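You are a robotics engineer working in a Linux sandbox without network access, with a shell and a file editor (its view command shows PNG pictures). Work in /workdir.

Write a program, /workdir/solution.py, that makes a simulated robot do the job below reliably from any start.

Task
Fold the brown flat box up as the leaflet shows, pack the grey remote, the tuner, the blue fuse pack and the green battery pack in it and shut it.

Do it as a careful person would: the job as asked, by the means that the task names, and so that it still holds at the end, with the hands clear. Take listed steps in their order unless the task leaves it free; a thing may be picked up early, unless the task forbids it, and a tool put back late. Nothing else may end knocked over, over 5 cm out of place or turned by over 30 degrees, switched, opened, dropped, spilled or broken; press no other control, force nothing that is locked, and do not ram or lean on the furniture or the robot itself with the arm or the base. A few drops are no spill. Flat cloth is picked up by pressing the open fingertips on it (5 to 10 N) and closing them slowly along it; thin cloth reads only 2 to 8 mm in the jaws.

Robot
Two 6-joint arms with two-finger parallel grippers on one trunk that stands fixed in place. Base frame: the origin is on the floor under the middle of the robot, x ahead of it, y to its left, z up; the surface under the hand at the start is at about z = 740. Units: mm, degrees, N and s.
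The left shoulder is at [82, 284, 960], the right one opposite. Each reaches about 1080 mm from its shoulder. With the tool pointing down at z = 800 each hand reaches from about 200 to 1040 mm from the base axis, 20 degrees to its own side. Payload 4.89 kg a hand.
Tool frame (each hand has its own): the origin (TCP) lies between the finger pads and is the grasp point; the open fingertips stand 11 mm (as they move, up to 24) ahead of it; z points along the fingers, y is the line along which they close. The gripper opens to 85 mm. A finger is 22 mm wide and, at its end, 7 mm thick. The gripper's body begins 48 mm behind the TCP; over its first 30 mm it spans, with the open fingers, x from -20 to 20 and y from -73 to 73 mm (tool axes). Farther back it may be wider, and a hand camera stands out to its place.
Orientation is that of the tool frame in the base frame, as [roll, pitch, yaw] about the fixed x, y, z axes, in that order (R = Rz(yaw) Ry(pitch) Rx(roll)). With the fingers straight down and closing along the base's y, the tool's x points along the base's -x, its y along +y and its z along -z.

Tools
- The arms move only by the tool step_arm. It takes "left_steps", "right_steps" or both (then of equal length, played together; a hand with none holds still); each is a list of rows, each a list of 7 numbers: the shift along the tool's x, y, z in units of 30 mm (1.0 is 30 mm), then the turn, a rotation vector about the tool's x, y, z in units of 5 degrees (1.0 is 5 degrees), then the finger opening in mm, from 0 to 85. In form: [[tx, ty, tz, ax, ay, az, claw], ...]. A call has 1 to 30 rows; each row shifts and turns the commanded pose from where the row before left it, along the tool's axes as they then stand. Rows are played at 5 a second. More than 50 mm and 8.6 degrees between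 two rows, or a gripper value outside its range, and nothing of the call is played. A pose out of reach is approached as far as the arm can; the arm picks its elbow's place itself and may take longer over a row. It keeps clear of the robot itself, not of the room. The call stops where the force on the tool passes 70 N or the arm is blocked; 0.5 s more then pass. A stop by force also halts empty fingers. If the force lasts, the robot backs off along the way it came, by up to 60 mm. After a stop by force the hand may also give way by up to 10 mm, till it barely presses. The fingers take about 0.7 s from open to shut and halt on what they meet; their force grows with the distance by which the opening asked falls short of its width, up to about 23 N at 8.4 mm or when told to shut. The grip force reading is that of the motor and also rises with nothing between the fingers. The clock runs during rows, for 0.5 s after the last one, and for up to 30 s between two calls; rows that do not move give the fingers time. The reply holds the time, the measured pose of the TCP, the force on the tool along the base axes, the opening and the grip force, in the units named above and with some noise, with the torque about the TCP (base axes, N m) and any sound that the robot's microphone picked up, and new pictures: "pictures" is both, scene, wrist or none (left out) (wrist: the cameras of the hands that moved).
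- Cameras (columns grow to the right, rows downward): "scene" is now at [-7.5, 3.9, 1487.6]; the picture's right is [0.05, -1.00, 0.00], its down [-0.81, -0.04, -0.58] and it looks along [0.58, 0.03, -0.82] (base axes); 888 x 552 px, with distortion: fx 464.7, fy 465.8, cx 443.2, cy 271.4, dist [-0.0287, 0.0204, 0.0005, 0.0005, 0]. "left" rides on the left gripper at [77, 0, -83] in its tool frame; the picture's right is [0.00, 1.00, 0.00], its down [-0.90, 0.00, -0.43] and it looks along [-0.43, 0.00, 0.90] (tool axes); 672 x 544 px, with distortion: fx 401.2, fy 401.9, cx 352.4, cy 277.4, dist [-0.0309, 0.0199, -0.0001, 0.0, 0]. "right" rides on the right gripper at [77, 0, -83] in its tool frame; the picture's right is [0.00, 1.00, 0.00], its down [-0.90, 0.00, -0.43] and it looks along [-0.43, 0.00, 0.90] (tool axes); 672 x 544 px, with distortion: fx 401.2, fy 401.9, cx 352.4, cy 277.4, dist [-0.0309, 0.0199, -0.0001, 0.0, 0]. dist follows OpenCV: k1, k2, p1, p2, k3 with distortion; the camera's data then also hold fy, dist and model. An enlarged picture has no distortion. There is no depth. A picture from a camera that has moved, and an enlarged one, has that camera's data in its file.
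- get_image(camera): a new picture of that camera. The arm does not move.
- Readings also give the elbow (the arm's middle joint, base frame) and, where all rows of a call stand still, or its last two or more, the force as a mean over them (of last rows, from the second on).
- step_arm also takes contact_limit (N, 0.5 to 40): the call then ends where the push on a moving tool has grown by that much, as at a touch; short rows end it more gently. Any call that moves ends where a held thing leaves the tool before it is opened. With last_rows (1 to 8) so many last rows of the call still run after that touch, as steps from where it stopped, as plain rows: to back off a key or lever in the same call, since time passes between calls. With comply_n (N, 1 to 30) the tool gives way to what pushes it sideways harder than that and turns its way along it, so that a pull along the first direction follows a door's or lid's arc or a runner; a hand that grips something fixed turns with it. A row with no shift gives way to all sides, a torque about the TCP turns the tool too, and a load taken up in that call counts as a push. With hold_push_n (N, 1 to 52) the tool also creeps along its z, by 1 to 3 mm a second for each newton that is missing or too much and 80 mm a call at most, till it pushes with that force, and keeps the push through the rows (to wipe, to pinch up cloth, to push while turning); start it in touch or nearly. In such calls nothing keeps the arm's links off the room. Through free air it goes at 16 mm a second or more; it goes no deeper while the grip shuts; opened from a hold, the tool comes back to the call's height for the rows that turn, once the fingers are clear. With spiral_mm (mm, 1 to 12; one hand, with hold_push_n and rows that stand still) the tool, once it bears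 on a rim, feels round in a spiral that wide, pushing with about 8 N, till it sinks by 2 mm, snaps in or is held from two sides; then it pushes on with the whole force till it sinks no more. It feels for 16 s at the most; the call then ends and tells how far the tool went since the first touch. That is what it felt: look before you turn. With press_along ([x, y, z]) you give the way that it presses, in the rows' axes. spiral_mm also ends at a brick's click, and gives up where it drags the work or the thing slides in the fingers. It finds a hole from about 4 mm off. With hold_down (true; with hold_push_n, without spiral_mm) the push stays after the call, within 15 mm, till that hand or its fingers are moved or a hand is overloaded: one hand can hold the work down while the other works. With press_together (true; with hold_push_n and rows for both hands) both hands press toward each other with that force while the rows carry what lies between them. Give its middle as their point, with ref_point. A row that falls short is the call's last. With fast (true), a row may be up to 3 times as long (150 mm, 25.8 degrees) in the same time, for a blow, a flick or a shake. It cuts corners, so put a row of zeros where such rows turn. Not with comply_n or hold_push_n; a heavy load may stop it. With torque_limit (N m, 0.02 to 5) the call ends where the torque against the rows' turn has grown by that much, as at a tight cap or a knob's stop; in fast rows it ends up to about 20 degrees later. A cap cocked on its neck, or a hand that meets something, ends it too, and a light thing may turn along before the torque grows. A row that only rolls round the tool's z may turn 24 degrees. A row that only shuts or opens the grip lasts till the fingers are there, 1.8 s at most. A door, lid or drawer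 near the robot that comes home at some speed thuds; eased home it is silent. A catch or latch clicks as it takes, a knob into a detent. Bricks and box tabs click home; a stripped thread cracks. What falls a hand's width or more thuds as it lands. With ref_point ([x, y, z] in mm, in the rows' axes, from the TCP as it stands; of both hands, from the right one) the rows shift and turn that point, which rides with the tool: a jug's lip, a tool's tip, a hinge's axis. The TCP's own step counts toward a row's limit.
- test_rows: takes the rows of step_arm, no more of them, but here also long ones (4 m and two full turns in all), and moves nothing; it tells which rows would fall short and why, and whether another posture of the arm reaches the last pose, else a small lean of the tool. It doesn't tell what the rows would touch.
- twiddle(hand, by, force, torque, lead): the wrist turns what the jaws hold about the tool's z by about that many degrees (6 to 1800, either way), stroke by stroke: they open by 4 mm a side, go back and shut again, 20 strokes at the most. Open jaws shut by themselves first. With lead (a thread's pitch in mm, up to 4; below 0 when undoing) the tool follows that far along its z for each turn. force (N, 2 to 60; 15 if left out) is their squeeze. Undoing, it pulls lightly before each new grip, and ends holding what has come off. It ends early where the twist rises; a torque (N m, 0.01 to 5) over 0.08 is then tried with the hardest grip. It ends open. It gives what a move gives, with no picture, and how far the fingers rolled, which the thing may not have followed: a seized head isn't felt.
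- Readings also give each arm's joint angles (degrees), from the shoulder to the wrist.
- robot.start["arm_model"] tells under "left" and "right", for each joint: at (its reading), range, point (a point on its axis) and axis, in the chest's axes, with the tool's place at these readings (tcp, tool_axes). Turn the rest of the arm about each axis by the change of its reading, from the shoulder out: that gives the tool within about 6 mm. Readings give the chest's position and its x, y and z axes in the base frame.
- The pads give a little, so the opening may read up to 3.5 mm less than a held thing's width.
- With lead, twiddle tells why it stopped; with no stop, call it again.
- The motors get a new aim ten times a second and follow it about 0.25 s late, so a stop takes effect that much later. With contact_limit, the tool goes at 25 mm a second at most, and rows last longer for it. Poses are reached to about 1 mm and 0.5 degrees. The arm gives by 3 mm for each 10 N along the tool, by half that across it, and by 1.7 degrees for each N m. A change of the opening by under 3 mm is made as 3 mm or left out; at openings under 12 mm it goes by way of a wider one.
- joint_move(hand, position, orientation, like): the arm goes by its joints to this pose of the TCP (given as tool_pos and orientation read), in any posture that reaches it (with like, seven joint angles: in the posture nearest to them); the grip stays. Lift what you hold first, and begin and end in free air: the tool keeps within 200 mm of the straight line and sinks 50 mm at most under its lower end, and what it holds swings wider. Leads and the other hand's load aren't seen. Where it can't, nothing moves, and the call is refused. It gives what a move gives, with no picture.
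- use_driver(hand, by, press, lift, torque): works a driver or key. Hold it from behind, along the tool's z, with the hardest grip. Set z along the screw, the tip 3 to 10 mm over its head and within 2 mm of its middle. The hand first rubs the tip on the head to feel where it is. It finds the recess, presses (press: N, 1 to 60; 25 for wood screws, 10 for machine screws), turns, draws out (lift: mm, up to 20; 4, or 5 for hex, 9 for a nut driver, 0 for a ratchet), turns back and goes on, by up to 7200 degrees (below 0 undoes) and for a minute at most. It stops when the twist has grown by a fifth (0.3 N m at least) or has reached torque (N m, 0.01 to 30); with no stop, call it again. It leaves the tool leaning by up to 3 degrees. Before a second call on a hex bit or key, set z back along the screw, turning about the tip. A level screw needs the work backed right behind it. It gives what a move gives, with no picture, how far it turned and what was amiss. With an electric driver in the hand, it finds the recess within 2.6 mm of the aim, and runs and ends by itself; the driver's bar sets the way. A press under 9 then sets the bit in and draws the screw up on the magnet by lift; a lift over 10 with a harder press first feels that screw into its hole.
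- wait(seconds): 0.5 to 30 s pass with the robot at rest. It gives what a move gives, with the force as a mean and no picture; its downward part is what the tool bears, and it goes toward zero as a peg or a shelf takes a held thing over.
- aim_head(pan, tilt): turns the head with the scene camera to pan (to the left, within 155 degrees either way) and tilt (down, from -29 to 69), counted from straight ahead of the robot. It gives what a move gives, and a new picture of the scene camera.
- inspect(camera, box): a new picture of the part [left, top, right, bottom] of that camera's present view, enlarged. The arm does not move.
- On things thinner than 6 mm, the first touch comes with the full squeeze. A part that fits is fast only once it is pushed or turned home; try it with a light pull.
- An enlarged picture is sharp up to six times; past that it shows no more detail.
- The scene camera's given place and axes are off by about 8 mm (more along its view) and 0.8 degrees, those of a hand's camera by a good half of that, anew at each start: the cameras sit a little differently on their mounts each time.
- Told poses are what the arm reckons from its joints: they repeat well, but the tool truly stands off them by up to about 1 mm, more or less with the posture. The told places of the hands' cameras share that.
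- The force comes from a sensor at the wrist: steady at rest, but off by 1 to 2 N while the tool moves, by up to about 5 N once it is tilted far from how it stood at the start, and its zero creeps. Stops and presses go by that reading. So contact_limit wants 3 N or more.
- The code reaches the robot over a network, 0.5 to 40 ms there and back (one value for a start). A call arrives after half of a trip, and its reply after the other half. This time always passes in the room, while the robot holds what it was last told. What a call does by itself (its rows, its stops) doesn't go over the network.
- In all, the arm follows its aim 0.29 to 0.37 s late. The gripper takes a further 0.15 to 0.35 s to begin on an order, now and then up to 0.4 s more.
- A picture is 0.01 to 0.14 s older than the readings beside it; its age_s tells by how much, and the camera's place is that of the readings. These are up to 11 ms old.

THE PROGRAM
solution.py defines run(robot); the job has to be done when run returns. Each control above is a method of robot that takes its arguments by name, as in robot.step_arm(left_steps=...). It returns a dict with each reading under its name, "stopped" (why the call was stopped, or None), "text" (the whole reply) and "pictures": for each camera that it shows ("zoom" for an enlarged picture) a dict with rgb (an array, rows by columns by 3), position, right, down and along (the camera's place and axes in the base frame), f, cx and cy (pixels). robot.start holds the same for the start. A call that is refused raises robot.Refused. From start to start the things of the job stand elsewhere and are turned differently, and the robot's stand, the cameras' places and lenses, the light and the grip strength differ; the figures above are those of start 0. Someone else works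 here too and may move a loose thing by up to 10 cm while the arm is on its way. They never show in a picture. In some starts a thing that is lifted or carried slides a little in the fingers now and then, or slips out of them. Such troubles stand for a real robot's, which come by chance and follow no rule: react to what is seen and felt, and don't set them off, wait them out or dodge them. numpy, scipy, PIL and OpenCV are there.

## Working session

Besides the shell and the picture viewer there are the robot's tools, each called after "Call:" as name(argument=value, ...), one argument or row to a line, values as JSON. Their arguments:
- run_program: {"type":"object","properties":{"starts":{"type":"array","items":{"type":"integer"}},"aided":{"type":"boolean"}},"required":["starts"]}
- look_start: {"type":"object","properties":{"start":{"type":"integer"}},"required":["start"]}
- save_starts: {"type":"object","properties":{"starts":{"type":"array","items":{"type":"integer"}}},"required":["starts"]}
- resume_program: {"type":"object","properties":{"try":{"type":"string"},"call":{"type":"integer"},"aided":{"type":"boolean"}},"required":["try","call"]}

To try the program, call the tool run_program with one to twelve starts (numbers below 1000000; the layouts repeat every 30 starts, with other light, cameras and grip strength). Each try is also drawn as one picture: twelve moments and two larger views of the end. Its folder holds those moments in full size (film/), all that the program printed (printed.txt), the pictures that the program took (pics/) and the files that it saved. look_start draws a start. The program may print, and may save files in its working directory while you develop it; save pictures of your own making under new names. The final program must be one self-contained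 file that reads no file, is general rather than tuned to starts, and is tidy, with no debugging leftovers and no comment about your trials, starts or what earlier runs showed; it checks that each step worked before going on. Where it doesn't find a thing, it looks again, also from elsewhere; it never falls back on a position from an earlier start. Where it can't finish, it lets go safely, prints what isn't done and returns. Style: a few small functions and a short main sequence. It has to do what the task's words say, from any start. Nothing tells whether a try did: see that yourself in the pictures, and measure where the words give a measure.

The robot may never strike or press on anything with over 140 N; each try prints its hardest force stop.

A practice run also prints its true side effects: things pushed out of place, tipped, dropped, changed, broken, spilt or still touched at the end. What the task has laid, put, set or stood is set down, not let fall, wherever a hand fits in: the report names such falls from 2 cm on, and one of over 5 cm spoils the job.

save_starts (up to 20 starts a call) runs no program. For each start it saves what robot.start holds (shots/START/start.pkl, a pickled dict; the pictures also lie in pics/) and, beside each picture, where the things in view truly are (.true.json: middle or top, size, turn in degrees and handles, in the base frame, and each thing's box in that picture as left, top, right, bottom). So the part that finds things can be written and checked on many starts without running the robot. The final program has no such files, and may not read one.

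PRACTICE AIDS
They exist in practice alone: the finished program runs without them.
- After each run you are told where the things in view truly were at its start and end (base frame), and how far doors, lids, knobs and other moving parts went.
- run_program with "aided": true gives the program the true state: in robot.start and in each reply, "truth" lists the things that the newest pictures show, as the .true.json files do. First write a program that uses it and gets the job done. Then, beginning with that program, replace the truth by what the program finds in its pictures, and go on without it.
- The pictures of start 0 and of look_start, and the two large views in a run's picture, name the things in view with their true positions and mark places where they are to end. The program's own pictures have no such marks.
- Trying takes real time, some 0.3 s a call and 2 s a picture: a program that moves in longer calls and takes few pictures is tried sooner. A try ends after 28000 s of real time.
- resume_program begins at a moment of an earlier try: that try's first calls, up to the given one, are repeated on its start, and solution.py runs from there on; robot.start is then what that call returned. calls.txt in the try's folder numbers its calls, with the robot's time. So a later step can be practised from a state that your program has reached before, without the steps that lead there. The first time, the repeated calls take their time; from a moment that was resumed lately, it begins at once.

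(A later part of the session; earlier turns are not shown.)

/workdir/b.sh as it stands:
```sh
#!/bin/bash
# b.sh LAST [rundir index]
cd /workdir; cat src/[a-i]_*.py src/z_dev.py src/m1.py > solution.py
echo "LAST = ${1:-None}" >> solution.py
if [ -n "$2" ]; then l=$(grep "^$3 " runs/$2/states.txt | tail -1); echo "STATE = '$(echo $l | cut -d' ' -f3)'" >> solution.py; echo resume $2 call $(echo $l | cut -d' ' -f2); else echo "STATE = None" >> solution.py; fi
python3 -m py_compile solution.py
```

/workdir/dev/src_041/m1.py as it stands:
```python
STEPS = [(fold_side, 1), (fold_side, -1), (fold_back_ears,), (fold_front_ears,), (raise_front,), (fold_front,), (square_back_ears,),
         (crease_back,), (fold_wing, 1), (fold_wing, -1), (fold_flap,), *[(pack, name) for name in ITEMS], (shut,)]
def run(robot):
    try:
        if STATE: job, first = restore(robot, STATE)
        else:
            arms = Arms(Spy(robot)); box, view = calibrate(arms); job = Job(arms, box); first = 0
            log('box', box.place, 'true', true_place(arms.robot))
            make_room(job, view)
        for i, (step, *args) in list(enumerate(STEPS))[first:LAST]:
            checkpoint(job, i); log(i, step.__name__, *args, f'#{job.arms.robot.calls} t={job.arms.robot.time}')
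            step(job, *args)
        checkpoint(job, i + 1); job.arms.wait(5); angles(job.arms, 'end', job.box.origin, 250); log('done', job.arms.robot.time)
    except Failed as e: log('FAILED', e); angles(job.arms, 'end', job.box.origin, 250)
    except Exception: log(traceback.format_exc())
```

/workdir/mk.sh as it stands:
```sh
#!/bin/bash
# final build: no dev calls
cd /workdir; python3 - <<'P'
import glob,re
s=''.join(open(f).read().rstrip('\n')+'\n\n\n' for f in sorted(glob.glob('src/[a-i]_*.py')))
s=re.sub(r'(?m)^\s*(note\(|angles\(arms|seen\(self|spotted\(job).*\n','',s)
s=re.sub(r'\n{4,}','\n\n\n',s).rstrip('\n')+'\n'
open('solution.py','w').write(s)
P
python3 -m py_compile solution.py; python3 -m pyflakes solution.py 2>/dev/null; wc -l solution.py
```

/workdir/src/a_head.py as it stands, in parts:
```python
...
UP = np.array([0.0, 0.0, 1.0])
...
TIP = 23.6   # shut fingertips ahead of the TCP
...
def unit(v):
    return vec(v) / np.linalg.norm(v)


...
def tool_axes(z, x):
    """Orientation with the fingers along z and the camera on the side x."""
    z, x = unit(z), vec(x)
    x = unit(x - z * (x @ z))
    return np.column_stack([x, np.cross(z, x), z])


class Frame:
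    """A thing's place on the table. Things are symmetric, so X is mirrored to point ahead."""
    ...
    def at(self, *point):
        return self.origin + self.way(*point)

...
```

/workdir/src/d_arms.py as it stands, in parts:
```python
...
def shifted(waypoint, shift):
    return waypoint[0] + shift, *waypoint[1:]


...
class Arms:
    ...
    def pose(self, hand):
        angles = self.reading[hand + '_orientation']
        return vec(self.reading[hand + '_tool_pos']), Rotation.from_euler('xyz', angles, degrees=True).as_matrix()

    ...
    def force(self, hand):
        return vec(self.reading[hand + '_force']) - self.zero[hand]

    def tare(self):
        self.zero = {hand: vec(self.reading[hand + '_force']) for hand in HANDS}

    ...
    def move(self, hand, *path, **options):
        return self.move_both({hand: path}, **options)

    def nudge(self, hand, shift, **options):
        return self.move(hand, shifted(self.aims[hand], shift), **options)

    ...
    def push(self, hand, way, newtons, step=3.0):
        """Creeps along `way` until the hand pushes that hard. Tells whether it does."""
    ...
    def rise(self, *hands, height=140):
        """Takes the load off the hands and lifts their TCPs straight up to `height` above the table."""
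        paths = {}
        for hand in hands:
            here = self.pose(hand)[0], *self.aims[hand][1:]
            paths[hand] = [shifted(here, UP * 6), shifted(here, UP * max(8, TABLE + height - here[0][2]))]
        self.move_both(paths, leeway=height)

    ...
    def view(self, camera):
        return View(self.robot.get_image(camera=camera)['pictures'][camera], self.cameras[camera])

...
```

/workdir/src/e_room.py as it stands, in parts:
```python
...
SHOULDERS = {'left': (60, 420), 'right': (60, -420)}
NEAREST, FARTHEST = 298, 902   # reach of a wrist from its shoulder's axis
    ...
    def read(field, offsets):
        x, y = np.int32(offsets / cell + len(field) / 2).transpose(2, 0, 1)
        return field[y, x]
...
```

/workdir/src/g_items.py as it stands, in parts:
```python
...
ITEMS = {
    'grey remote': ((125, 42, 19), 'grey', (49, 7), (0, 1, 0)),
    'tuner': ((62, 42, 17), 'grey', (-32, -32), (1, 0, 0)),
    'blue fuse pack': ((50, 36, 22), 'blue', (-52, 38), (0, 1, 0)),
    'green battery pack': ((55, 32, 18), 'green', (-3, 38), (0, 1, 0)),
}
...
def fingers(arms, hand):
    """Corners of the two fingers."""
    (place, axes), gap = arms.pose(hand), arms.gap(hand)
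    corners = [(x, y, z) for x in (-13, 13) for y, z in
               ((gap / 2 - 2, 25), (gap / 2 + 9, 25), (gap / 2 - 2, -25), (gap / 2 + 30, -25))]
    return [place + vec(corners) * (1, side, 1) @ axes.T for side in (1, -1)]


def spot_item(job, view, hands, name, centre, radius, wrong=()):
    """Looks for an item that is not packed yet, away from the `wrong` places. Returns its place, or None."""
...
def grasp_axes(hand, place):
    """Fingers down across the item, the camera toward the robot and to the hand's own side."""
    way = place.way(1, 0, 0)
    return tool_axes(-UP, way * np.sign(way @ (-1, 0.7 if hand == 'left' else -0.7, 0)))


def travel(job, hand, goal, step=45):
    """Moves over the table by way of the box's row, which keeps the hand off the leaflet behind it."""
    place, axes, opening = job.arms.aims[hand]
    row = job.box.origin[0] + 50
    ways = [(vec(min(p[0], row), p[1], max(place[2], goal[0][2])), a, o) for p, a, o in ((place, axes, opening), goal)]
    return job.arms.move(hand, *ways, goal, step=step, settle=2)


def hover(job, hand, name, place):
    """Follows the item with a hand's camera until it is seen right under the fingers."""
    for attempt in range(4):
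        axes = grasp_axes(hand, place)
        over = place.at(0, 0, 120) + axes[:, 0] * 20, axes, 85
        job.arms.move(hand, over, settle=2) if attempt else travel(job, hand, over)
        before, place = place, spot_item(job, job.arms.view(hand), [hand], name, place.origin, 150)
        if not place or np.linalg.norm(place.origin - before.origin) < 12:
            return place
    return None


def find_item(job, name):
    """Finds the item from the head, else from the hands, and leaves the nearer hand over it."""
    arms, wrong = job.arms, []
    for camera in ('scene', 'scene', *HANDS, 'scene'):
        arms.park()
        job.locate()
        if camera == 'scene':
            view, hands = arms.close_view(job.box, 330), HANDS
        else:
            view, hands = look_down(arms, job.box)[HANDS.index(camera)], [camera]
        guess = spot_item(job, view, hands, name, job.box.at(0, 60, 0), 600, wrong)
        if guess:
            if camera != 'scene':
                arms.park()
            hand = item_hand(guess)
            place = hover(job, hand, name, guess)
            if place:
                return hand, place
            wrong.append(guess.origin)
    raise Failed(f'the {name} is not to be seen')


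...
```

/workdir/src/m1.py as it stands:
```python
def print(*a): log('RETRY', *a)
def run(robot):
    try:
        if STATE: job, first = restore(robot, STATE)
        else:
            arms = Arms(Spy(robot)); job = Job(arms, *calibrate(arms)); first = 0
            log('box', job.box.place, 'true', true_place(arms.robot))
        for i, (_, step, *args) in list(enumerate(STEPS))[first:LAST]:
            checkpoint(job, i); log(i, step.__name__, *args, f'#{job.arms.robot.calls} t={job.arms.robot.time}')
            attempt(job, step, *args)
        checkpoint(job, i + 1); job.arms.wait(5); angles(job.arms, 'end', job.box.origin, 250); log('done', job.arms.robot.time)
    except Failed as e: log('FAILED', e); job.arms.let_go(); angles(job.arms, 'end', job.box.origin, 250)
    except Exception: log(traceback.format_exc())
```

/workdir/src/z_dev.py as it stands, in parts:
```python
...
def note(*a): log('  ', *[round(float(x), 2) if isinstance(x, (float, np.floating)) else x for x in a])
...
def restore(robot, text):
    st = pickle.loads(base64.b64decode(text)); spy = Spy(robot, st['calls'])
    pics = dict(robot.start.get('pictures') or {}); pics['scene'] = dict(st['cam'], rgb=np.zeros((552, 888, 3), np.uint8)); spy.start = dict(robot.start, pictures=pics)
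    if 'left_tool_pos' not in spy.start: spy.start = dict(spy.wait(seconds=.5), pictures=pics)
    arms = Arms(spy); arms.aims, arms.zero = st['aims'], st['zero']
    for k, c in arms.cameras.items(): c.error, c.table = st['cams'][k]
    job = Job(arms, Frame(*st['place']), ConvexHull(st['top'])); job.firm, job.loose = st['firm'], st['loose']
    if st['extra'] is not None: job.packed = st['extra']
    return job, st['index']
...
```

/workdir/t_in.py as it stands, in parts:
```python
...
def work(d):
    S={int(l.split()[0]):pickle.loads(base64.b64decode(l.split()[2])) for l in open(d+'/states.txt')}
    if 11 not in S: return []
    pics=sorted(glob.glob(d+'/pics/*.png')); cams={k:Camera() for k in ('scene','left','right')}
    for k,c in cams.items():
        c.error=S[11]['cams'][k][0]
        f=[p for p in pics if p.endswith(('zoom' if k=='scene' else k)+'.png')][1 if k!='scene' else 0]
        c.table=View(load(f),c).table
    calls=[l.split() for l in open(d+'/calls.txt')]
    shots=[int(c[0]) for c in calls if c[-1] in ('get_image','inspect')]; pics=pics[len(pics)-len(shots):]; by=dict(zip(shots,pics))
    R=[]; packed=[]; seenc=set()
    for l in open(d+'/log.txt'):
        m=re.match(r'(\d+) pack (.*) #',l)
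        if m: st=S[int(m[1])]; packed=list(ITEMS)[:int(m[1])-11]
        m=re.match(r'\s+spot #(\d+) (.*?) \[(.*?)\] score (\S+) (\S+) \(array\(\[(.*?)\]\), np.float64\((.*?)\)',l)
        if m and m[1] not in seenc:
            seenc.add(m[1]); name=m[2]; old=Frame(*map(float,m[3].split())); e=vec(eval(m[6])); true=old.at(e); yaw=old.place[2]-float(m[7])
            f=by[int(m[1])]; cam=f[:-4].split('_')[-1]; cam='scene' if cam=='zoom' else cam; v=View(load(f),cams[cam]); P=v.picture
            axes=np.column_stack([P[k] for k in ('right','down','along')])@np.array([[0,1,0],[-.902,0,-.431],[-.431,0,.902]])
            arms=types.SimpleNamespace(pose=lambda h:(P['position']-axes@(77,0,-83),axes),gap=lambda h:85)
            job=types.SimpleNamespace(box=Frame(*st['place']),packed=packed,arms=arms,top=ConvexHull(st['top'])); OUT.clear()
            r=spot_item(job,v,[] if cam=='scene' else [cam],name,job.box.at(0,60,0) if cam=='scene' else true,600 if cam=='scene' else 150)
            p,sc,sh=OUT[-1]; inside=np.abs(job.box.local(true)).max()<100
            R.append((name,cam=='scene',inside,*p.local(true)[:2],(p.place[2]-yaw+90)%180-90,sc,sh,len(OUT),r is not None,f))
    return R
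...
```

View /tmp/v.png

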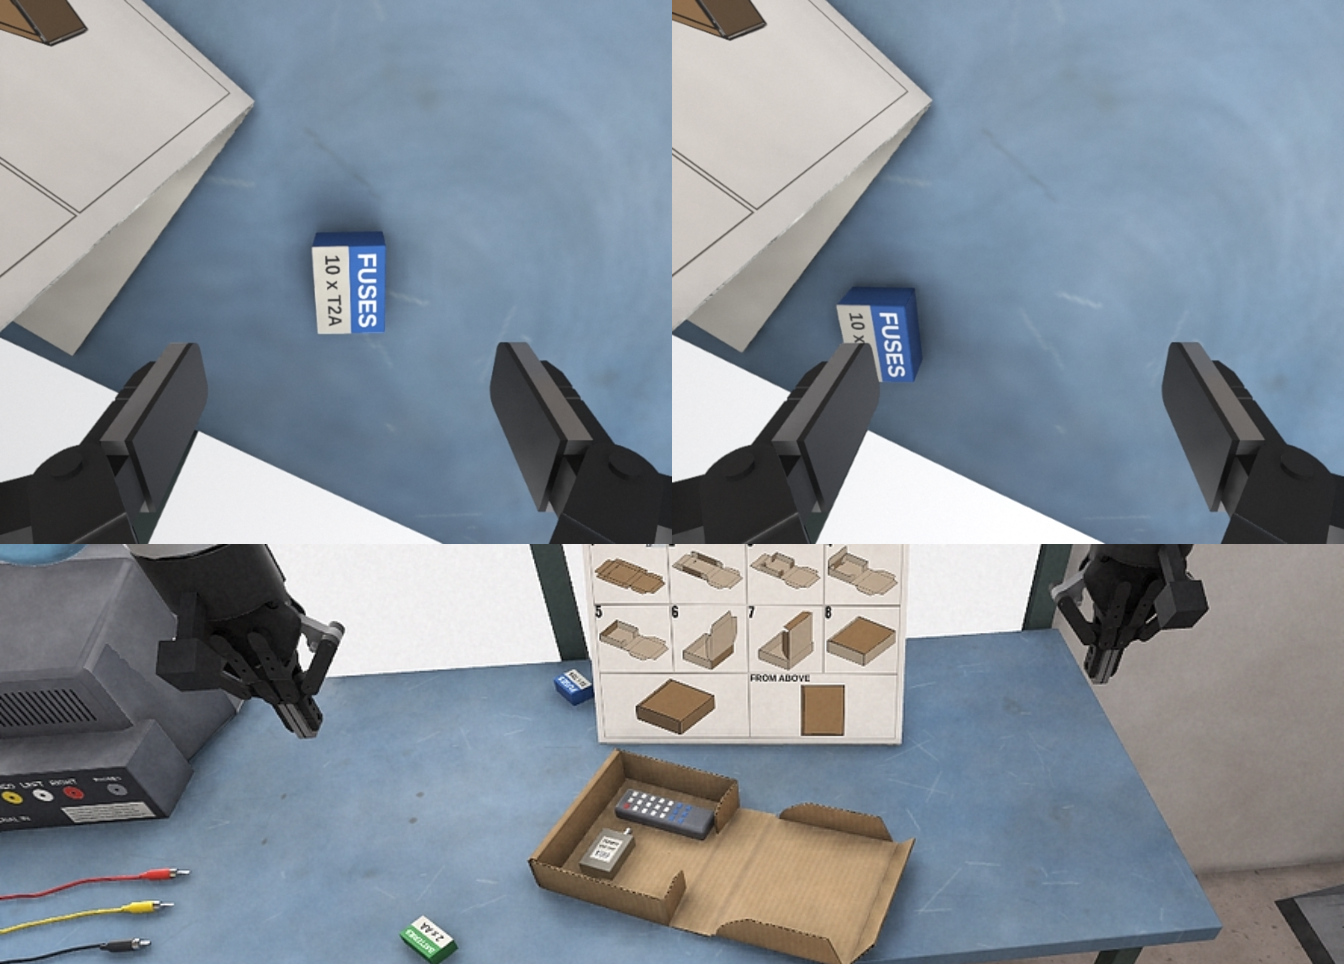

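```bash
cd /workdir && python3 - <<'E'
p='src/g_items.py'; s=open(p).read()
old=s[s.index("def hover("):s.index("def find_item(")]
new='''def draw_near(job, hand, name, place):
    """Drags an item that upright fingers cannot reach under the leaning fingertips. Returns its new place."""
    arms, offset = job.arms, np.append(place.origin[:2] - SHOULDERS[hand], 0)
    out, excess = unit(offset), np.linalg.norm(offset) - FARTHEST
    if excess < 10:
        return place
    axes = tool_axes(out * 0.5 - UP * 0.87, -out)
    touch = place.at(0, 0, ITEMS[name][0][2]) + out * 14 - axes[:, 2] * TIP, axes, 0
    travel(job, hand, shifted(touch, UP * 45))
    arms.tare()
    arms.move(hand, touch, step=4, contact_limit=4)
    arms.push(hand, -UP, 7, step=2)
    note('drag', arms.force(hand), arms.pose(hand)[0] - touch[0])
    arms.nudge(hand, -out * (excess + 12), step=8, settle=1)
    note('drag', arms.force(hand))
    arms.rise(hand, height=120)
    return Frame(*(place.place - out * excess))


def hover(job, hand, name, place):
    """Follows the item with a hand's camera until it is seen right under the fingers."""
    for _ in range(5):
        before, axes = draw_near(job, hand, name, place), grasp_axes(hand, place)
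        travel(job, hand, (before.at(0, 0, 120) + axes[:, 0] * 20, axes, 85))
        place = spot_item(job, job.arms.view(hand), [hand], name, before.origin, 150)
        if not place or np.linalg.norm(place.origin - before.origin) < 12:
            return place
    return None


'''
s=s.replace(old,new); open(p,'w').write(s)
E
./b.sh
```

```text
(no output)
```

Call:
run_program(
  starts=[101],
  aided=true,
)

```text
start 101: the program ran to its end; ended at 760 s after 432 calls; force stops 0; side effects: none; picture: runs/054_start101/film.png
truly, at the start (base frame, mm): brown flat box middle [699.0, 107.0, 741.0], turned 151.0 degrees; grey remote middle [630.0, -419.0, 749.0], turned 0.0 degrees; brown flat box inside top [698.0, 106.0, 743.0], turned 151.0 degrees; tuner middle [783.0, -364.0, 748.0], turned -29.0 degrees; blue fuse pack middle [952.0, 263.0, 751.0], turned 36.0 degrees; green battery pack middle [579.0, 347.0, 749.0], turned 46.0 degrees; brown flat box right side middle [589.0, 169.0, 741.0], turned to 0.0 degrees (shut 90.0, open 0.0); brown flat box right back ear middle [535.0, 73.0, 741.0], turned to 0.0 degrees (shut 90.0, open 0.0); brown flat box right front ear middle [645.0, 267.0, 741.0], turned to -0.0 degrees (shut 90.0, open 0.0); brown flat box lid flap middle [543.0, -169.0, 741.0], turned to 0.0 degrees (shut 90.0, open 0.0); brown flat box back wall middle [644.0, 11.0, 741.0], turned to -0.0 degrees (shut 90.0, open 0.0); brown flat box right lid wing middle [490.0, -27.0, 741.0], turned to 0.0 degrees (shut 90.0, open 0.0); brown flat box front wall middle [753.0, 204.0, 741.0], turned to -0.0 degrees (shut 90.0, open 0.0); brown flat box wall top middle [767.0, 228.0, 741.0], turned to -0.0 degrees (shut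 90.0, open 0.0); brown flat box left lid wing middle [691.0, -141.0, 741.0], turned to 0.0 degrees (shut 90.0, open 0.0); brown flat box lid middle [592.0, -81.0, 741.0], turned to 0.0 degrees (shut 90.0, open 0.0)
truly, at the end (base frame, mm): brown flat box middle [703.0, 113.0, 741.0], turned 152.0 degrees; grey remote middle [746.0, 85.0, 752.0], turned -26.0 degrees; brown flat box inside top [702.0, 112.0, 743.0], turned 152.0 degrees; tuner middle [691.0, 154.0, 751.0], turned -116.0 degrees; blue fuse pack middle [636.0, 104.0, 754.0], turned -118.0 degrees; green battery pack middle [682.0, 78.0, 752.0], turned -116.0 degrees; brown flat box right lid wing middle [615.0, 155.0, 771.0], turned to 89.2 degrees (shut 90.0, open 0.0); brown flat box right side middle [613.0, 160.0, 766.0], turned to 89.6 degrees (shut 90.0, open 0.0); brown flat box wall top middle [742.0, 187.0, 789.0], turned to 92.3 degrees (shut 90.0, open 0.0); brown flat box lid flap middle [738.0, 180.0, 769.0], turned to 86.8 degrees (shut 90.0, open 0.0); brown flat box front wall middle [743.0, 190.0, 766.0], turned to 89.4 degrees (shut 90.0, open 0.0); brown flat box inner wall middle [740.0, 184.0, 766.0], turned to 86.9 degrees (shut 90.0, open 0.0); brown flat box lid middle [700.0, 107.0, 789.0], turned to 92.8 degrees (shut 90.0, open 0.0); brown flat box right back ear middle [598.0, 74.0, 766.0], turned to 89.4 degrees (shut 90.0, open 0.0); brown flat box back wall middle [663.0, 36.0, 766.0], turned to 87.4 degrees (shut 90.0, open 0.0)
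truly, parts that move: brown flat box right side turns from 90 (shut) to 0 (open) degrees: 0 at the start, 0 to 153.8 on the way, 89.6 at the end; brown flat box right back ear turns from 90 (shut) to 0 (open) degrees: 0 at the start, -55.9 to 171.1 on the way, 89.4 at the end; brown flat box right front ear turns from 90 (shut) to 0 (open) degrees: -0 at the start, -55.9 to 149.9 on the way, 89.6 at the end; brown flat box lid flap turns from 90 (shut) to 0 (open) degrees: 0 at the start, 0 to 102.6 on the way, 86.8 at the end; brown flat box back wall turns from 90 (shut) to 0 (open) degrees: -0 at the start, -1.5 to 90.7 on the way, 87.4 at the end; brown flat box right lid wing turns from 90 (shut) to 0 (open) degrees: 0 at the start, 0 to 170.1 on the way, 89.2 at the end; brown flat box front wall turns from 90 (shut) to 0 (open) degrees: -0 at the start, -0.1 to 91.9 on the way, 89.4 at the end; brown flat box wall top turns from 90 (shut) to 0 (open) degrees: -0 at the start, -0 to 93.7 on the way, 92.3 at the end
```

```bash
cd /workdir && sed -n '/^13 pack/,/^14 pack/p' runs/054_start101/log.txt | sed 's/np.float64//; s/array//' | cut -c1-170
```

```text
13 pack blue fuse pack #361 t=620.0
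   seen #364 [698.8 110.7 152.9] err [-0.2 -1.3 -0.1] share 0.81 0.85 score 0.81 frwa=89 inwa=87 Lfrea=90 Lliwi=95 lifl=53 Rbaea=96 Rfrea=90 Rsi=90 wato=92
   spot #365 blue fuse pack [951.5 262.8  35.3] score 0.99 0.76 (([ 0.5, -0.1, 11. ]), (-0.7), 365, 0)
   spot #367 blue fuse pack [952.  261.3  36.6] score 0.91 1.0 (([ 1. ,  1.4, 11. ]), (0.6), 367, 0)
   gap 35.6 9.7
   seen #374 [698.9 110.7 153. ] err [-0.1 -1.3  0. ] share 0.7 0.63 score 0.71 bawa=5 frwa=89 inwa=87 Lbaea=96 Lfrea=90 Lsi=90 Rbaea=96 Rfrea=90 Rsi=90 wato=92
   STOP 376 649.0 stopped in row 17 (left hand): the force on the tool changed by as much as was a
   down [  1.1   0.4 -13.4] [-0.7  0.8  1.2] 35.6 9.8
   spot #380 blue fuse pack [634.1  98.4  63.3] score 0.86 0.5 (([ 3.6, -1.4, 14. ]), (0.3), 380, 0)
14 pack green battery pack #380 t=653.7
```

```bash
cd /workdir && ./b.sh 14 054_start101 13 && sed -i "s/arms.aims, arms.zero = st\['aims'\], st\['zero'\]/arms.zero = st['zero']/" solution.py && grep -c "arms.zero = st\['zero'\]" solution.py
```

```text
resume 054_start101 call 361
1
```

Call:
resume_program(
  try="053_start101",
  call=372,
  aided=true,
)

```text
start 101: the program ran to its end; ended at 694 s after 26 calls; force stops 0; side effects: none; picture: runs/055_start101/film.png
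truly, at the start (base frame, mm): brown flat box middle [699.0, 107.0, 741.0], turned 151.0 degrees; grey remote middle [630.0, -419.0, 749.0], turned 0.0 degrees; brown flat box inside top [698.0, 106.0, 743.0], turned 151.0 degrees; tuner middle [783.0, -364.0, 748.0], turned -29.0 degrees; blue fuse pack middle [952.0, 263.0, 751.0], turned 36.0 degrees; green battery pack middle [579.0, 347.0, 749.0], turned 46.0 degrees; brown flat box right side middle [589.0, 169.0, 741.0], turned to 0.0 degrees (shut 90.0, open 0.0); brown flat box right back ear middle [535.0, 73.0, 741.0], turned to 0.0 degrees (shut 90.0, open 0.0); brown flat box right front ear middle [645.0, 267.0, 741.0], turned to -0.0 degrees (shut 90.0, open 0.0); brown flat box lid flap middle [543.0, -169.0, 741.0], turned to 0.0 degrees (shut 90.0, open 0.0); brown flat box back wall middle [644.0, 11.0, 741.0], turned to -0.0 degrees (shut 90.0, open 0.0); brown flat box right lid wing middle [490.0, -27.0, 741.0], turned to 0.0 degrees (shut 90.0, open 0.0); brown flat box front wall middle [753.0, 204.0, 741.0], turned to -0.0 degrees (shut 90.0, open 0.0); brown flat box wall top middle [767.0, 228.0, 741.0], turned to -0.0 degrees (shut 90.0, open 0.0); brown flat box left lid wing middle [691.0, -141.0, 741.0], turned to 0.0 degrees (shut 90.0, open 0.0); brown flat box lid middle [592.0, -81.0, 741.0], turned to 0.0 degrees (shut 90.0, open 0.0)
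truly, at the end (base frame, mm): brown flat box middle [703.0, 111.0, 741.0], turned 153.0 degrees; grey remote middle [744.0, 84.0, 752.0], turned -26.0 degrees; brown flat box inside top [702.0, 110.0, 743.0], turned 153.0 degrees; tuner middle [691.0, 152.0, 751.0], turned -116.0 degrees; blue fuse pack middle [639.0, 99.0, 754.0], turned -116.0 degrees; green battery pack middle [579.0, 347.0, 749.0], turned 46.0 degrees; brown flat box right side middle [612.0, 157.0, 766.0], turned to 89.3 degrees (shut 90.0, open 0.0); brown flat box right back ear middle [600.0, 73.0, 766.0], turned to 95.5 degrees (shut 90.0, open 0.0); brown flat box wall top middle [741.0, 186.0, 790.0], turned to 89.5 degrees (shut 90.0, open 0.0); brown flat box inner wall middle [739.0, 183.0, 766.0], turned to 89.6 degrees (shut 90.0, open 0.0); brown flat box front wall middle [742.0, 189.0, 766.0], turned to 89.4 degrees (shut 90.0, open 0.0); brown flat box back wall middle [653.0, 13.0, 744.0], turned to 5.1 degrees (shut 90.0, open 0.0); brown flat box left back ear middle [734.0, 6.0, 766.0], turned to 96.0 degrees (shut 90.0, open 0.0); brown flat box left side middle [794.0, 66.0, 766.0], turned to 89.3 degrees (shut 90.0, open 0.0); brown flat box right lid wing middle [520.0, -40.0, 771.0], turned to 94.5 degrees (shut 90.0, open 0.0); brown flat box lid middle [606.0, -81.0, 752.0], turned to -0.7 degrees (shut 90.0, open 0.0)
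truly, parts that move: brown flat box right side turns from 90 (shut) to 0 (open) degrees: 0 at the start, 0 to 154.5 on the way, 89.3 at the end; brown flat box right back ear turns from 90 (shut) to 0 (open) degrees: 0 at the start, -58.4 to 170.2 on the way, 95.5 at the end; brown flat box right front ear turns from 90 (shut) to 0 (open) degrees: -0 at the start, -58.5 to 147.1 on the way, 89.6 at the end; brown flat box lid flap turns from 90 (shut) to 0 (open) degrees: 0 at the start, 0 to 100.1 on the way, 52.4 at the end; brown flat box back wall turns from 90 (shut) to 0 (open) degrees: -0 at the start, -1.5 to 88.1 on the way, 5.1 at the end; brown flat box right lid wing turns from 90 (shut) to 0 (open) degrees: 0 at the start, 0 to 166.4 on the way, 94.5 at the end; brown flat box front wall turns from 90 (shut) to 0 (open) degrees: -0 at the start, -0 to 92.1 on the way, 89.4 at the end; brown flat box wall top turns from 90 (shut) to 0 (open) degrees: -0 at the start, -0 to 91.2 on the way, 89.5 at the end
```

```bash
cd /workdir && sed 's/np.float64//; s/array//' runs/055_start101/log.txt | cut -c1-170
```

```text
13 pack blue fuse pack #361 t=642.5
   seen #364 [702.5 110.3 153.6] err [-0.5 -0.7  0.6] share 0.89 0.89 score 0.83 frwa=89 inwa=90 Lfrea=90 Lliwi=94 lifl=52 Rbaea=96 Rfrea=90 Rsi=89 wato=90
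   spot #365 blue fuse pack [1026.2  216.5   33.9] score 0.87 0.38 (([-0.7,  1.1, 11. ]), (-1.1), 365, 0)
   STOP 367 652.3 stopped in row 12 (left hand): the force on the tool changed by as much as was a
   drag [-0.7  0.1  5.8] [0.4 0.3 5.2]
   drag [ 3.5 -1.3  7. ]
   spot #374 blue fuse pack [932.3 234.2  35.6] score 0.9 0.98 (([ 0.8,  1.6, 11. ]), (0.6), 374, 0)
   gap 35.6 9.5
   seen #380 [702.7 110.3 153.7] err [-0.3 -0.7  0.7] share 0.7 0.69 score 0.74 bawa=5 frwa=89 inwa=90 Lbaea=96 Lfrea=90 Lsi=89 Rbaea=96 Rfrea=90 Rsi=89 wato=90
   STOP 382 684.4 stopped in row 17 (left hand): the force on the tool changed by as much as was a
   down [ -0.   -0.4 -14.6] [-0.4 -3.1  0.9] 35.6 9.5
   spot #386 blue fuse pack [636.9  96.3  63.8] score 0.86 0.52 (([ 3.3, -0.7, 14. ]), (-0.2), 386, 0)
   end #387 R [ 0.6 -0.4 -0.2] L [-0.2 -2.5 -0.1] gaps 0.0 84.8 bawa=5 frwa=89 inwa=90 Lbaea=96 Lfrea=90 Lsi=89 Rbaea=96 Rfrea=90 Rsi=89 wato=90 [703.0, 111.0, 741.0] 153
done 694.4
```

View /workdir/runs/055_start101/film.png

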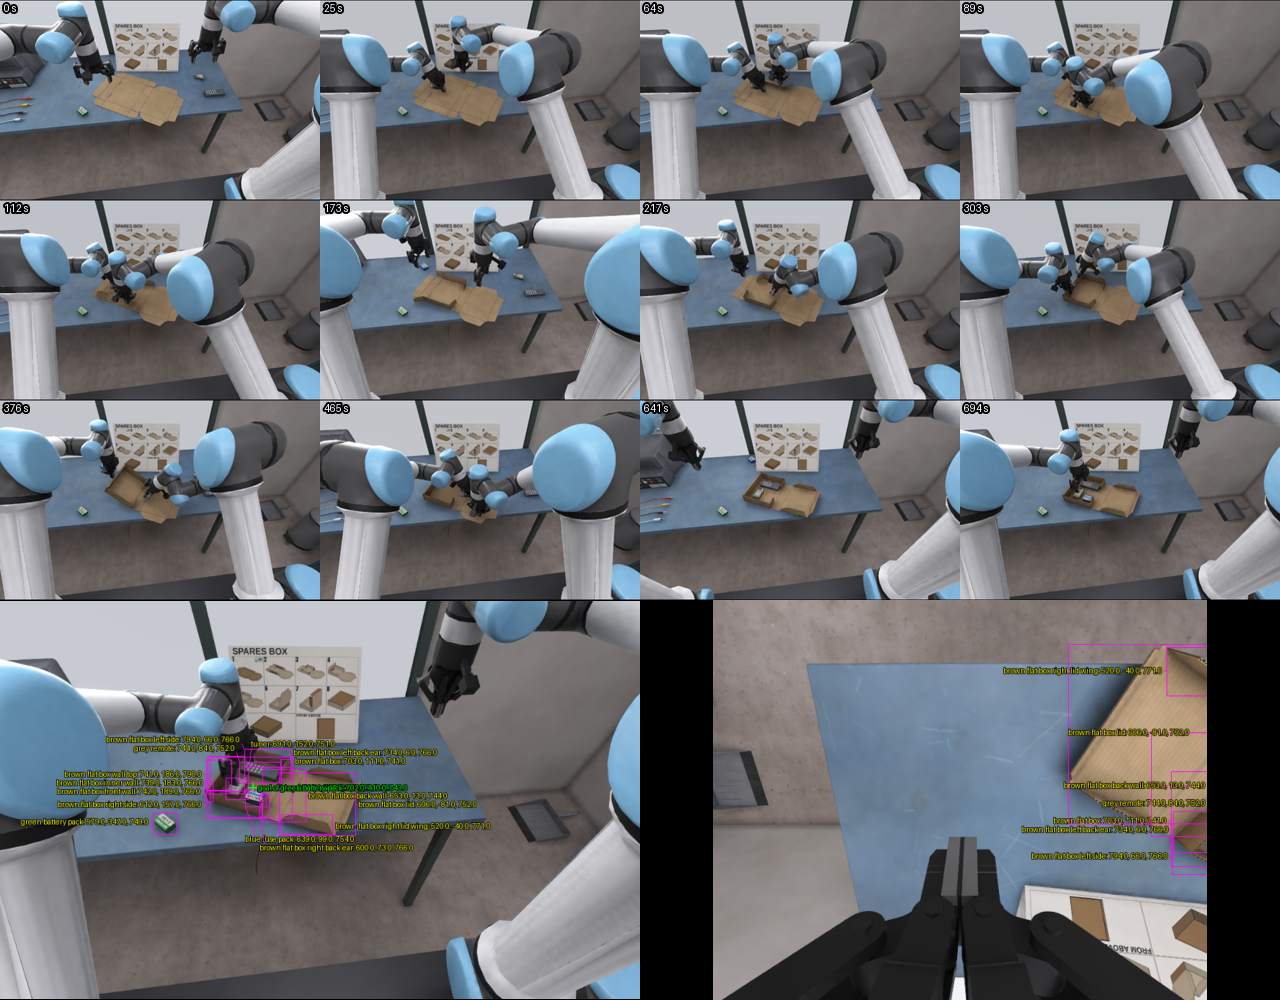

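```bash
cd /workdir && python3 - <<'E'
p='src/g_items.py'; s=open(p).read()
s=s.replace("""    out, excess = unit(offset), np.linalg.norm(offset) - FARTHEST
    if excess < 10:
        return place
""","""    if np.linalg.norm(offset) < FARTHEST + 10:
        return place
    out = unit(offset)
    pull = out * (FARTHEST - 10) - offset
""")
s=s.replace("arms.nudge(hand, -out * (excess + 12), step=8, settle=1)","arms.nudge(hand, pull, step=8, settle=1)")
s=s.replace("return Frame(*(place.place - out * excess))","return Frame(*(place.place + pull))")
s=s.replace("Drags an item that upright fingers cannot reach under the leaning fingertips. Returns its new place.","Drags an item nearer with leaning fingertips, if upright ones cannot reach it. Returns its new place.")
open(p,'w').write(s)
E
./mk.sh && sed -n '/^def draw_near/,/^def find_item/p' solution.py && cp solution.py final_v2.py
```

```text
1176 solution.py
def draw_near(job, hand, name, place):
    """Drags an item nearer with leaning fingertips, if upright ones cannot reach it. Returns its new place."""
    arms, offset = job.arms, np.append(place.origin[:2] - SHOULDERS[hand], 0)
    if np.linalg.norm(offset) < FARTHEST + 10:
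        return place
    out = unit(offset)
    pull = out * (FARTHEST - 10) - offset
    axes = tool_axes(out * 0.5 - UP * 0.87, -out)
    touch = place.at(0, 0, ITEMS[name][0][2]) + out * 14 - axes[:, 2] * TIP, axes, 0
    travel(job, hand, shifted(touch, UP * 45))
    arms.tare()
    arms.move(hand, touch, step=4, contact_limit=4)
    arms.push(hand, -UP, 7, step=2)
    arms.nudge(hand, pull, step=8, settle=1)
    arms.rise(hand, height=120)
    return Frame(*(place.place + pull))


def hover(job, hand, name, place):
    """Follows the item with a hand's camera until it is seen right under the fingers."""
    for _ in range(5):
        before, axes = draw_near(job, hand, name, place), grasp_axes(hand, place)
        travel(job, hand, (before.at(0, 0, 120) + axes[:, 0] * 20, axes, 85))
        place = spot_item(job, job.arms.view(hand), [hand], name, before.origin, 150)
        if not place or np.linalg.norm(place.origin - before.origin) < 12:
            return place
    return None


def find_item(job, name):
```

Call:
run_program(
  starts=[601,633,664,696,730,763,795,826,859,894,926,957],
)

```text
start 601: the program ran to its end; ended at 804 s after 475 calls; force stops 0; side effects: none; picture: runs/056_start601/film.png
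truly, at the start (base frame, mm): brown flat box middle [569.0, 18.0, 741.0], turned -8.0 degrees; grey remote middle [551.0, -241.0, 749.0], turned 0.0 degrees; brown flat box inside top [569.0, 20.0, 743.0], turned -8.0 degrees; tuner middle [760.0, -211.0, 748.0], turned 33.0 degrees; blue fuse pack middle [686.0, 387.0, 751.0], turned -179.0 degrees; green battery pack middle [791.0, 367.0, 749.0], turned -146.0 degrees; brown flat box inner wall middle [546.0, -146.0, 741.0], turned to -0.0 degrees (shut 90.0, open 0.0); brown flat box wall top middle [550.0, -119.0, 741.0], turned to -0.0 degrees (shut 90.0, open 0.0); brown flat box front wall middle [553.0, -92.0, 741.0], turned to -0.0 degrees (shut 90.0, open 0.0); brown flat box right front ear middle [677.0, -111.0, 741.0], turned to -0.0 degrees (shut 90.0, open 0.0); brown flat box left lid wing middle [485.0, 251.0, 741.0], turned to 0.0 degrees (shut 90.0, open 0.0); brown flat box lid flap middle [613.0, 332.0, 741.0], turned to 0.0 degrees (shut 90.0, open 0.0); brown flat box lid middle [599.0, 232.0, 741.0], turned to 0.0 degrees (shut 90.0, open 0.0); brown flat box left front ear middle [429.0, -76.0, 741.0], turned to -0.0 degrees (shut 90.0, open 0.0); brown flat box left back ear middle [460.0, 144.0, 741.0], turned to 0.0 degrees (shut 90.0, open 0.0); brown flat box back wall middle [584.0, 128.0, 741.0], turned to -0.0 degrees (shut 90.0, open 0.0)
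truly, at the end (base frame, mm): brown flat box middle [545.0, 13.0, 741.0], turned -9.0 degrees; grey remote middle [598.0, 16.0, 752.0], turned -10.0 degrees; brown flat box inside top [545.0, 15.0, 743.0], turned -9.0 degrees; tuner middle [515.0, -13.0, 751.0], turned -99.0 degrees; blue fuse pack middle [498.0, 62.0, 754.0], turned 80.0 degrees; green battery pack middle [549.0, 54.0, 752.0], turned 81.0 degrees; brown flat box back wall middle [558.0, 100.0, 766.0], turned to 87.4 degrees (shut 90.0, open 0.0); brown flat box wall top middle [532.0, -69.0, 790.0], turned to 89.7 degrees (shut 90.0, open 0.0); brown flat box left back ear middle [484.0, 107.0, 766.0], turned to 89.4 degrees (shut 90.0, open 0.0); brown flat box right front ear middle [603.0, -80.0, 766.0], turned to 89.6 degrees (shut 90.0, open 0.0); brown flat box right back ear middle [631.0, 84.0, 766.0], turned to 89.4 degrees (shut 90.0, open 0.0); brown flat box front wall middle [531.0, -73.0, 766.0], turned to 89.4 degrees (shut 90.0, open 0.0); brown flat box inner wall middle [532.0, -65.0, 766.0], turned to 89.5 degrees (shut 90.0, open 0.0); brown flat box lid flap middle [533.0, -61.0, 769.0], turned to 86.6 degrees (shut 90.0, open 0.0); brown flat box lid middle [546.0, 20.0, 789.0], turned to 93.0 degrees (shut 90.0, open 0.0); brown flat box left front ear middle [460.0, -58.0, 766.0], turned to 89.6 degrees (shut 90.0, open 0.0)
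truly, parts that move: brown flat box inner wall turns from 90 (shut) to 0 (open) degrees: -0 at the start, -0 to 125.8 on the way, 89.5 at the end; brown flat box wall top turns from 90 (shut) to 0 (open) degrees: -0 at the start, -0 to 91.3 on the way, 89.7 at the end; brown flat box front wall turns from 90 (shut) to 0 (open) degrees: -0 at the start, -0.1 to 91.6 on the way, 89.4 at the end; brown flat box right front ear turns from 90 (shut) to 0 (open) degrees: -0 at the start, -38.8 to 147.9 on the way, 89.6 at the end; brown flat box left lid wing turns from 90 (shut) to 0 (open) degrees: 0 at the start, 0 to 168.2 on the way, 89.4 at the end; brown flat box lid flap turns from 90 (shut) to 0 (open) degrees: 0 at the start, 0 to 104.6 on the way, 86.6 at the end; brown flat box lid turns from 90 (shut) to 0 (open) degrees: 0 at the start, -1.9 to 93 on the way, 93 at the end; brown flat box left front ear turns from 90 (shut) to 0 (open) degrees: -0 at the start, -56.8 to 144.7 on the way, 89.6 at the end
Trying again: the grey remote is not to be seen.
The box is folded, packed and shut.

start 633: the program ran to its end; ended at 734 s after 428 calls; force stops 0; side effects: none; picture: runs/056_start633/film.png
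truly, at the start (base frame, mm): brown flat box middle [622.0, 21.0, 741.0], turned -5.0 degrees; grey remote middle [652.0, -246.0, 749.0], turned -94.0 degrees; brown flat box inside top [622.0, 22.0, 743.0], turned -5.0 degrees; tuner middle [887.0, -254.0, 748.0], turned 134.0 degrees; blue fuse pack middle [861.0, 360.0, 751.0], turned -87.0 degrees; green battery pack middle [719.0, 463.0, 749.0], turned -57.0 degrees; brown flat box lid flap middle [651.0, 337.0, 741.0], turned to 0.0 degrees (shut 90.0, open 0.0); brown flat box inner wall middle [606.0, -144.0, 741.0], turned to -0.0 degrees (shut 90.0, open 0.0); brown flat box wall top middle [609.0, -117.0, 741.0], turned to -0.0 degrees (shut 90.0, open 0.0); brown flat box front wall middle [611.0, -90.0, 741.0], turned to -0.0 degrees (shut 90.0, open 0.0); brown flat box left front ear middle [486.0, -80.0, 741.0], turned to -0.0 degrees (shut 90.0, open 0.0); brown flat box lid middle [642.0, 236.0, 741.0], turned to 0.0 degrees (shut 90.0, open 0.0); brown flat box right lid wing middle [757.0, 228.0, 741.0], turned to 0.0 degrees (shut 90.0, open 0.0); brown flat box left side middle [497.0, 32.0, 741.0], turned to 0.0 degrees (shut 90.0, open 0.0); brown flat box left lid wing middle [527.0, 250.0, 741.0], turned to 0.0 degrees (shut 90.0, open 0.0); brown flat box right front ear middle [736.0, -103.0, 741.0], turned to -0.0 degrees (shut 90.0, open 0.0)
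truly, at the end (base frame, mm): brown flat box middle [620.0, 8.0, 741.0], turned -6.0 degrees; grey remote middle [671.0, 9.0, 752.0], turned -7.0 degrees; brown flat box inside top [621.0, 9.0, 743.0], turned -6.0 degrees; tuner middle [577.0, -19.0, 751.0], turned 84.0 degrees; blue fuse pack middle [569.0, 55.0, 754.0], turned -97.0 degrees; green battery pack middle [621.0, 48.0, 752.0], turned -96.0 degrees; brown flat box wall top middle [612.0, -75.0, 789.0], turned to 90.9 degrees (shut 90.0, open 0.0); brown flat box left back ear middle [555.0, 98.0, 766.0], turned to 89.4 degrees (shut 90.0, open 0.0); brown flat box back wall middle [629.0, 95.0, 766.0], turned to 87.4 degrees (shut 90.0, open 0.0); brown flat box front wall middle [612.0, -79.0, 766.0], turned to 89.4 degrees (shut 90.0, open 0.0); brown flat box inner wall middle [612.0, -72.0, 766.0], turned to 88.2 degrees (shut 90.0, open 0.0); brown flat box lid flap middle [613.0, -67.0, 769.0], turned to 86.6 degrees (shut 90.0, open 0.0); brown flat box left front ear middle [540.0, -68.0, 766.0], turned to 89.6 degrees (shut 90.0, open 0.0); brown flat box right front ear middle [684.0, -83.0, 766.0], turned to 89.6 degrees (shut 90.0, open 0.0); brown flat box right back ear middle [703.0, 83.0, 766.0], turned to 89.4 degrees (shut 90.0, open 0.0); brown flat box lid middle [621.0, 15.0, 789.0], turned to 93.0 degrees (shut 90.0, open 0.0)
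truly, parts that move: brown flat box lid flap turns from 90 (shut) to 0 (open) degrees: 0 at the start, 0 to 105.2 on the way, 86.6 at the end; brown flat box inner wall turns from 90 (shut) to 0 (open) degrees: -0 at the start, -0 to 124.9 on the way, 88.2 at the end; brown flat box wall top turns from 90 (shut) to 0 (open) degrees: -0 at the start, -0 to 92.5 on the way, 90.9 at the end; brown flat box front wall turns from 90 (shut) to 0 (open) degrees: -0 at the start, -0 to 91.9 on the way, 89.4 at the end; brown flat box left front ear turns from 90 (shut) to 0 (open) degrees: -0 at the start, -58.9 to 144.6 on the way, 89.6 at the end; brown flat box lid turns from 90 (shut) to 0 (open) degrees: 0 at the start, -1.9 to 93 on the way, 93 at the end; brown flat box right lid wing turns from 90 (shut) to 0 (open) degrees: 0 at the start, 0 to 164.8 on the way, 93.3 at the end; brown flat box left side turns from 90 (shut) to 0 (open) degrees: 0 at the start, 0 to 154.7 on the way, 89.4 at the end
The box is folded, packed and shut.

start 664: the program ran to its end; ended at 713 s after 422 calls; force stops 0; side effects: none; picture: runs/056_start664/film.png
truly, at the start (base frame, mm): brown flat box middle [650.0, 23.0, 741.0], turned 24.0 degrees; grey remote middle [672.0, -320.0, 749.0], turned 105.0 degrees; brown flat box inside top [649.0, 25.0, 743.0], turned 24.0 degrees; tuner middle [827.0, -205.0, 748.0], turned 71.0 degrees; blue fuse pack middle [655.0, 405.0, 751.0], turned -113.0 degrees; green battery pack middle [865.0, 396.0, 749.0], turned -62.0 degrees; brown flat box right lid wing middle [666.0, 271.0, 741.0], turned to 0.0 degrees (shut 90.0, open 0.0); brown flat box lid flap middle [520.0, 313.0, 741.0], turned to 0.0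 degrees (shut 90.0, open 0.0); brown flat box left front ear middle [582.0, -131.0, 741.0], turned to -0.0 degrees (shut 90.0, open 0.0); brown flat box lid middle [562.0, 221.0, 741.0], turned to -0.0 degrees (shut 90.0, open 0.0); brown flat box right back ear middle [720.0, 175.0, 741.0], turned to 0.0 degrees (shut 90.0, open 0.0); brown flat box inner wall middle [718.0, -127.0, 741.0], turned to -0.0 degrees (shut 90.0, open 0.0); brown flat box wall top middle [707.0, -103.0, 741.0], turned to -0.0 degrees (shut 90.0, open 0.0); brown flat box front wall middle [695.0, -78.0, 741.0], turned to -0.0 degrees (shut 90.0, open 0.0); brown flat box left side middle [535.0, -28.0, 741.0], turned to 0.0 degrees (shut 90.0, open 0.0); brown flat box back wall middle [605.0, 124.0, 741.0], turned to -0.0 degrees (shut 90.0, open 0.0)
truly, at the end (base frame, mm): brown flat box middle [653.0, 15.0, 741.0], turned 23.0 degrees; grey remote middle [696.0, 44.0, 752.0], turned -158.0 degrees; brown flat box inside top [653.0, 17.0, 743.0], turned 23.0 degrees; tuner middle [628.0, -30.0, 751.0], turned 113.0 degrees; blue fuse pack middle [586.0, 30.0, 754.0], turned -68.0 degrees; green battery pack middle [635.0, 47.0, 752.0], turned -66.0 degrees; brown flat box right back ear middle [689.0, 121.0, 766.0], turned to 89.4 degrees (shut 90.0, open 0.0); brown flat box back wall middle [618.0, 96.0, 766.0], turned to 87.4 degrees (shut 90.0, open 0.0); brown flat box left front ear middle [620.0, -90.0, 766.0], turned to 89.6 degrees (shut 90.0, open 0.0); brown flat box wall top middle [686.0, -62.0, 790.0], turned to 90.4 degrees (shut 90.0, open 0.0); brown flat box left back ear middle [551.0, 62.0, 766.0], turned to 89.4 degrees (shut 90.0, open 0.0); brown flat box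 front wall middle [688.0, -65.0, 766.0], turned to 89.4 degrees (shut 90.0, open 0.0); brown flat box inner wall middle [685.0, -58.0, 766.0], turned to 88.7 degrees (shut 90.0, open 0.0); brown flat box lid flap middle [683.0, -54.0, 769.0], turned to 86.7 degrees (shut 90.0, open 0.0); brown flat box lid middle [650.0, 22.0, 789.0], turned to 92.9 degrees (shut 90.0, open 0.0); brown flat box left side middle [560.0, -25.0, 766.0], turned to 89.4 degrees (shut 90.0, open 0.0)
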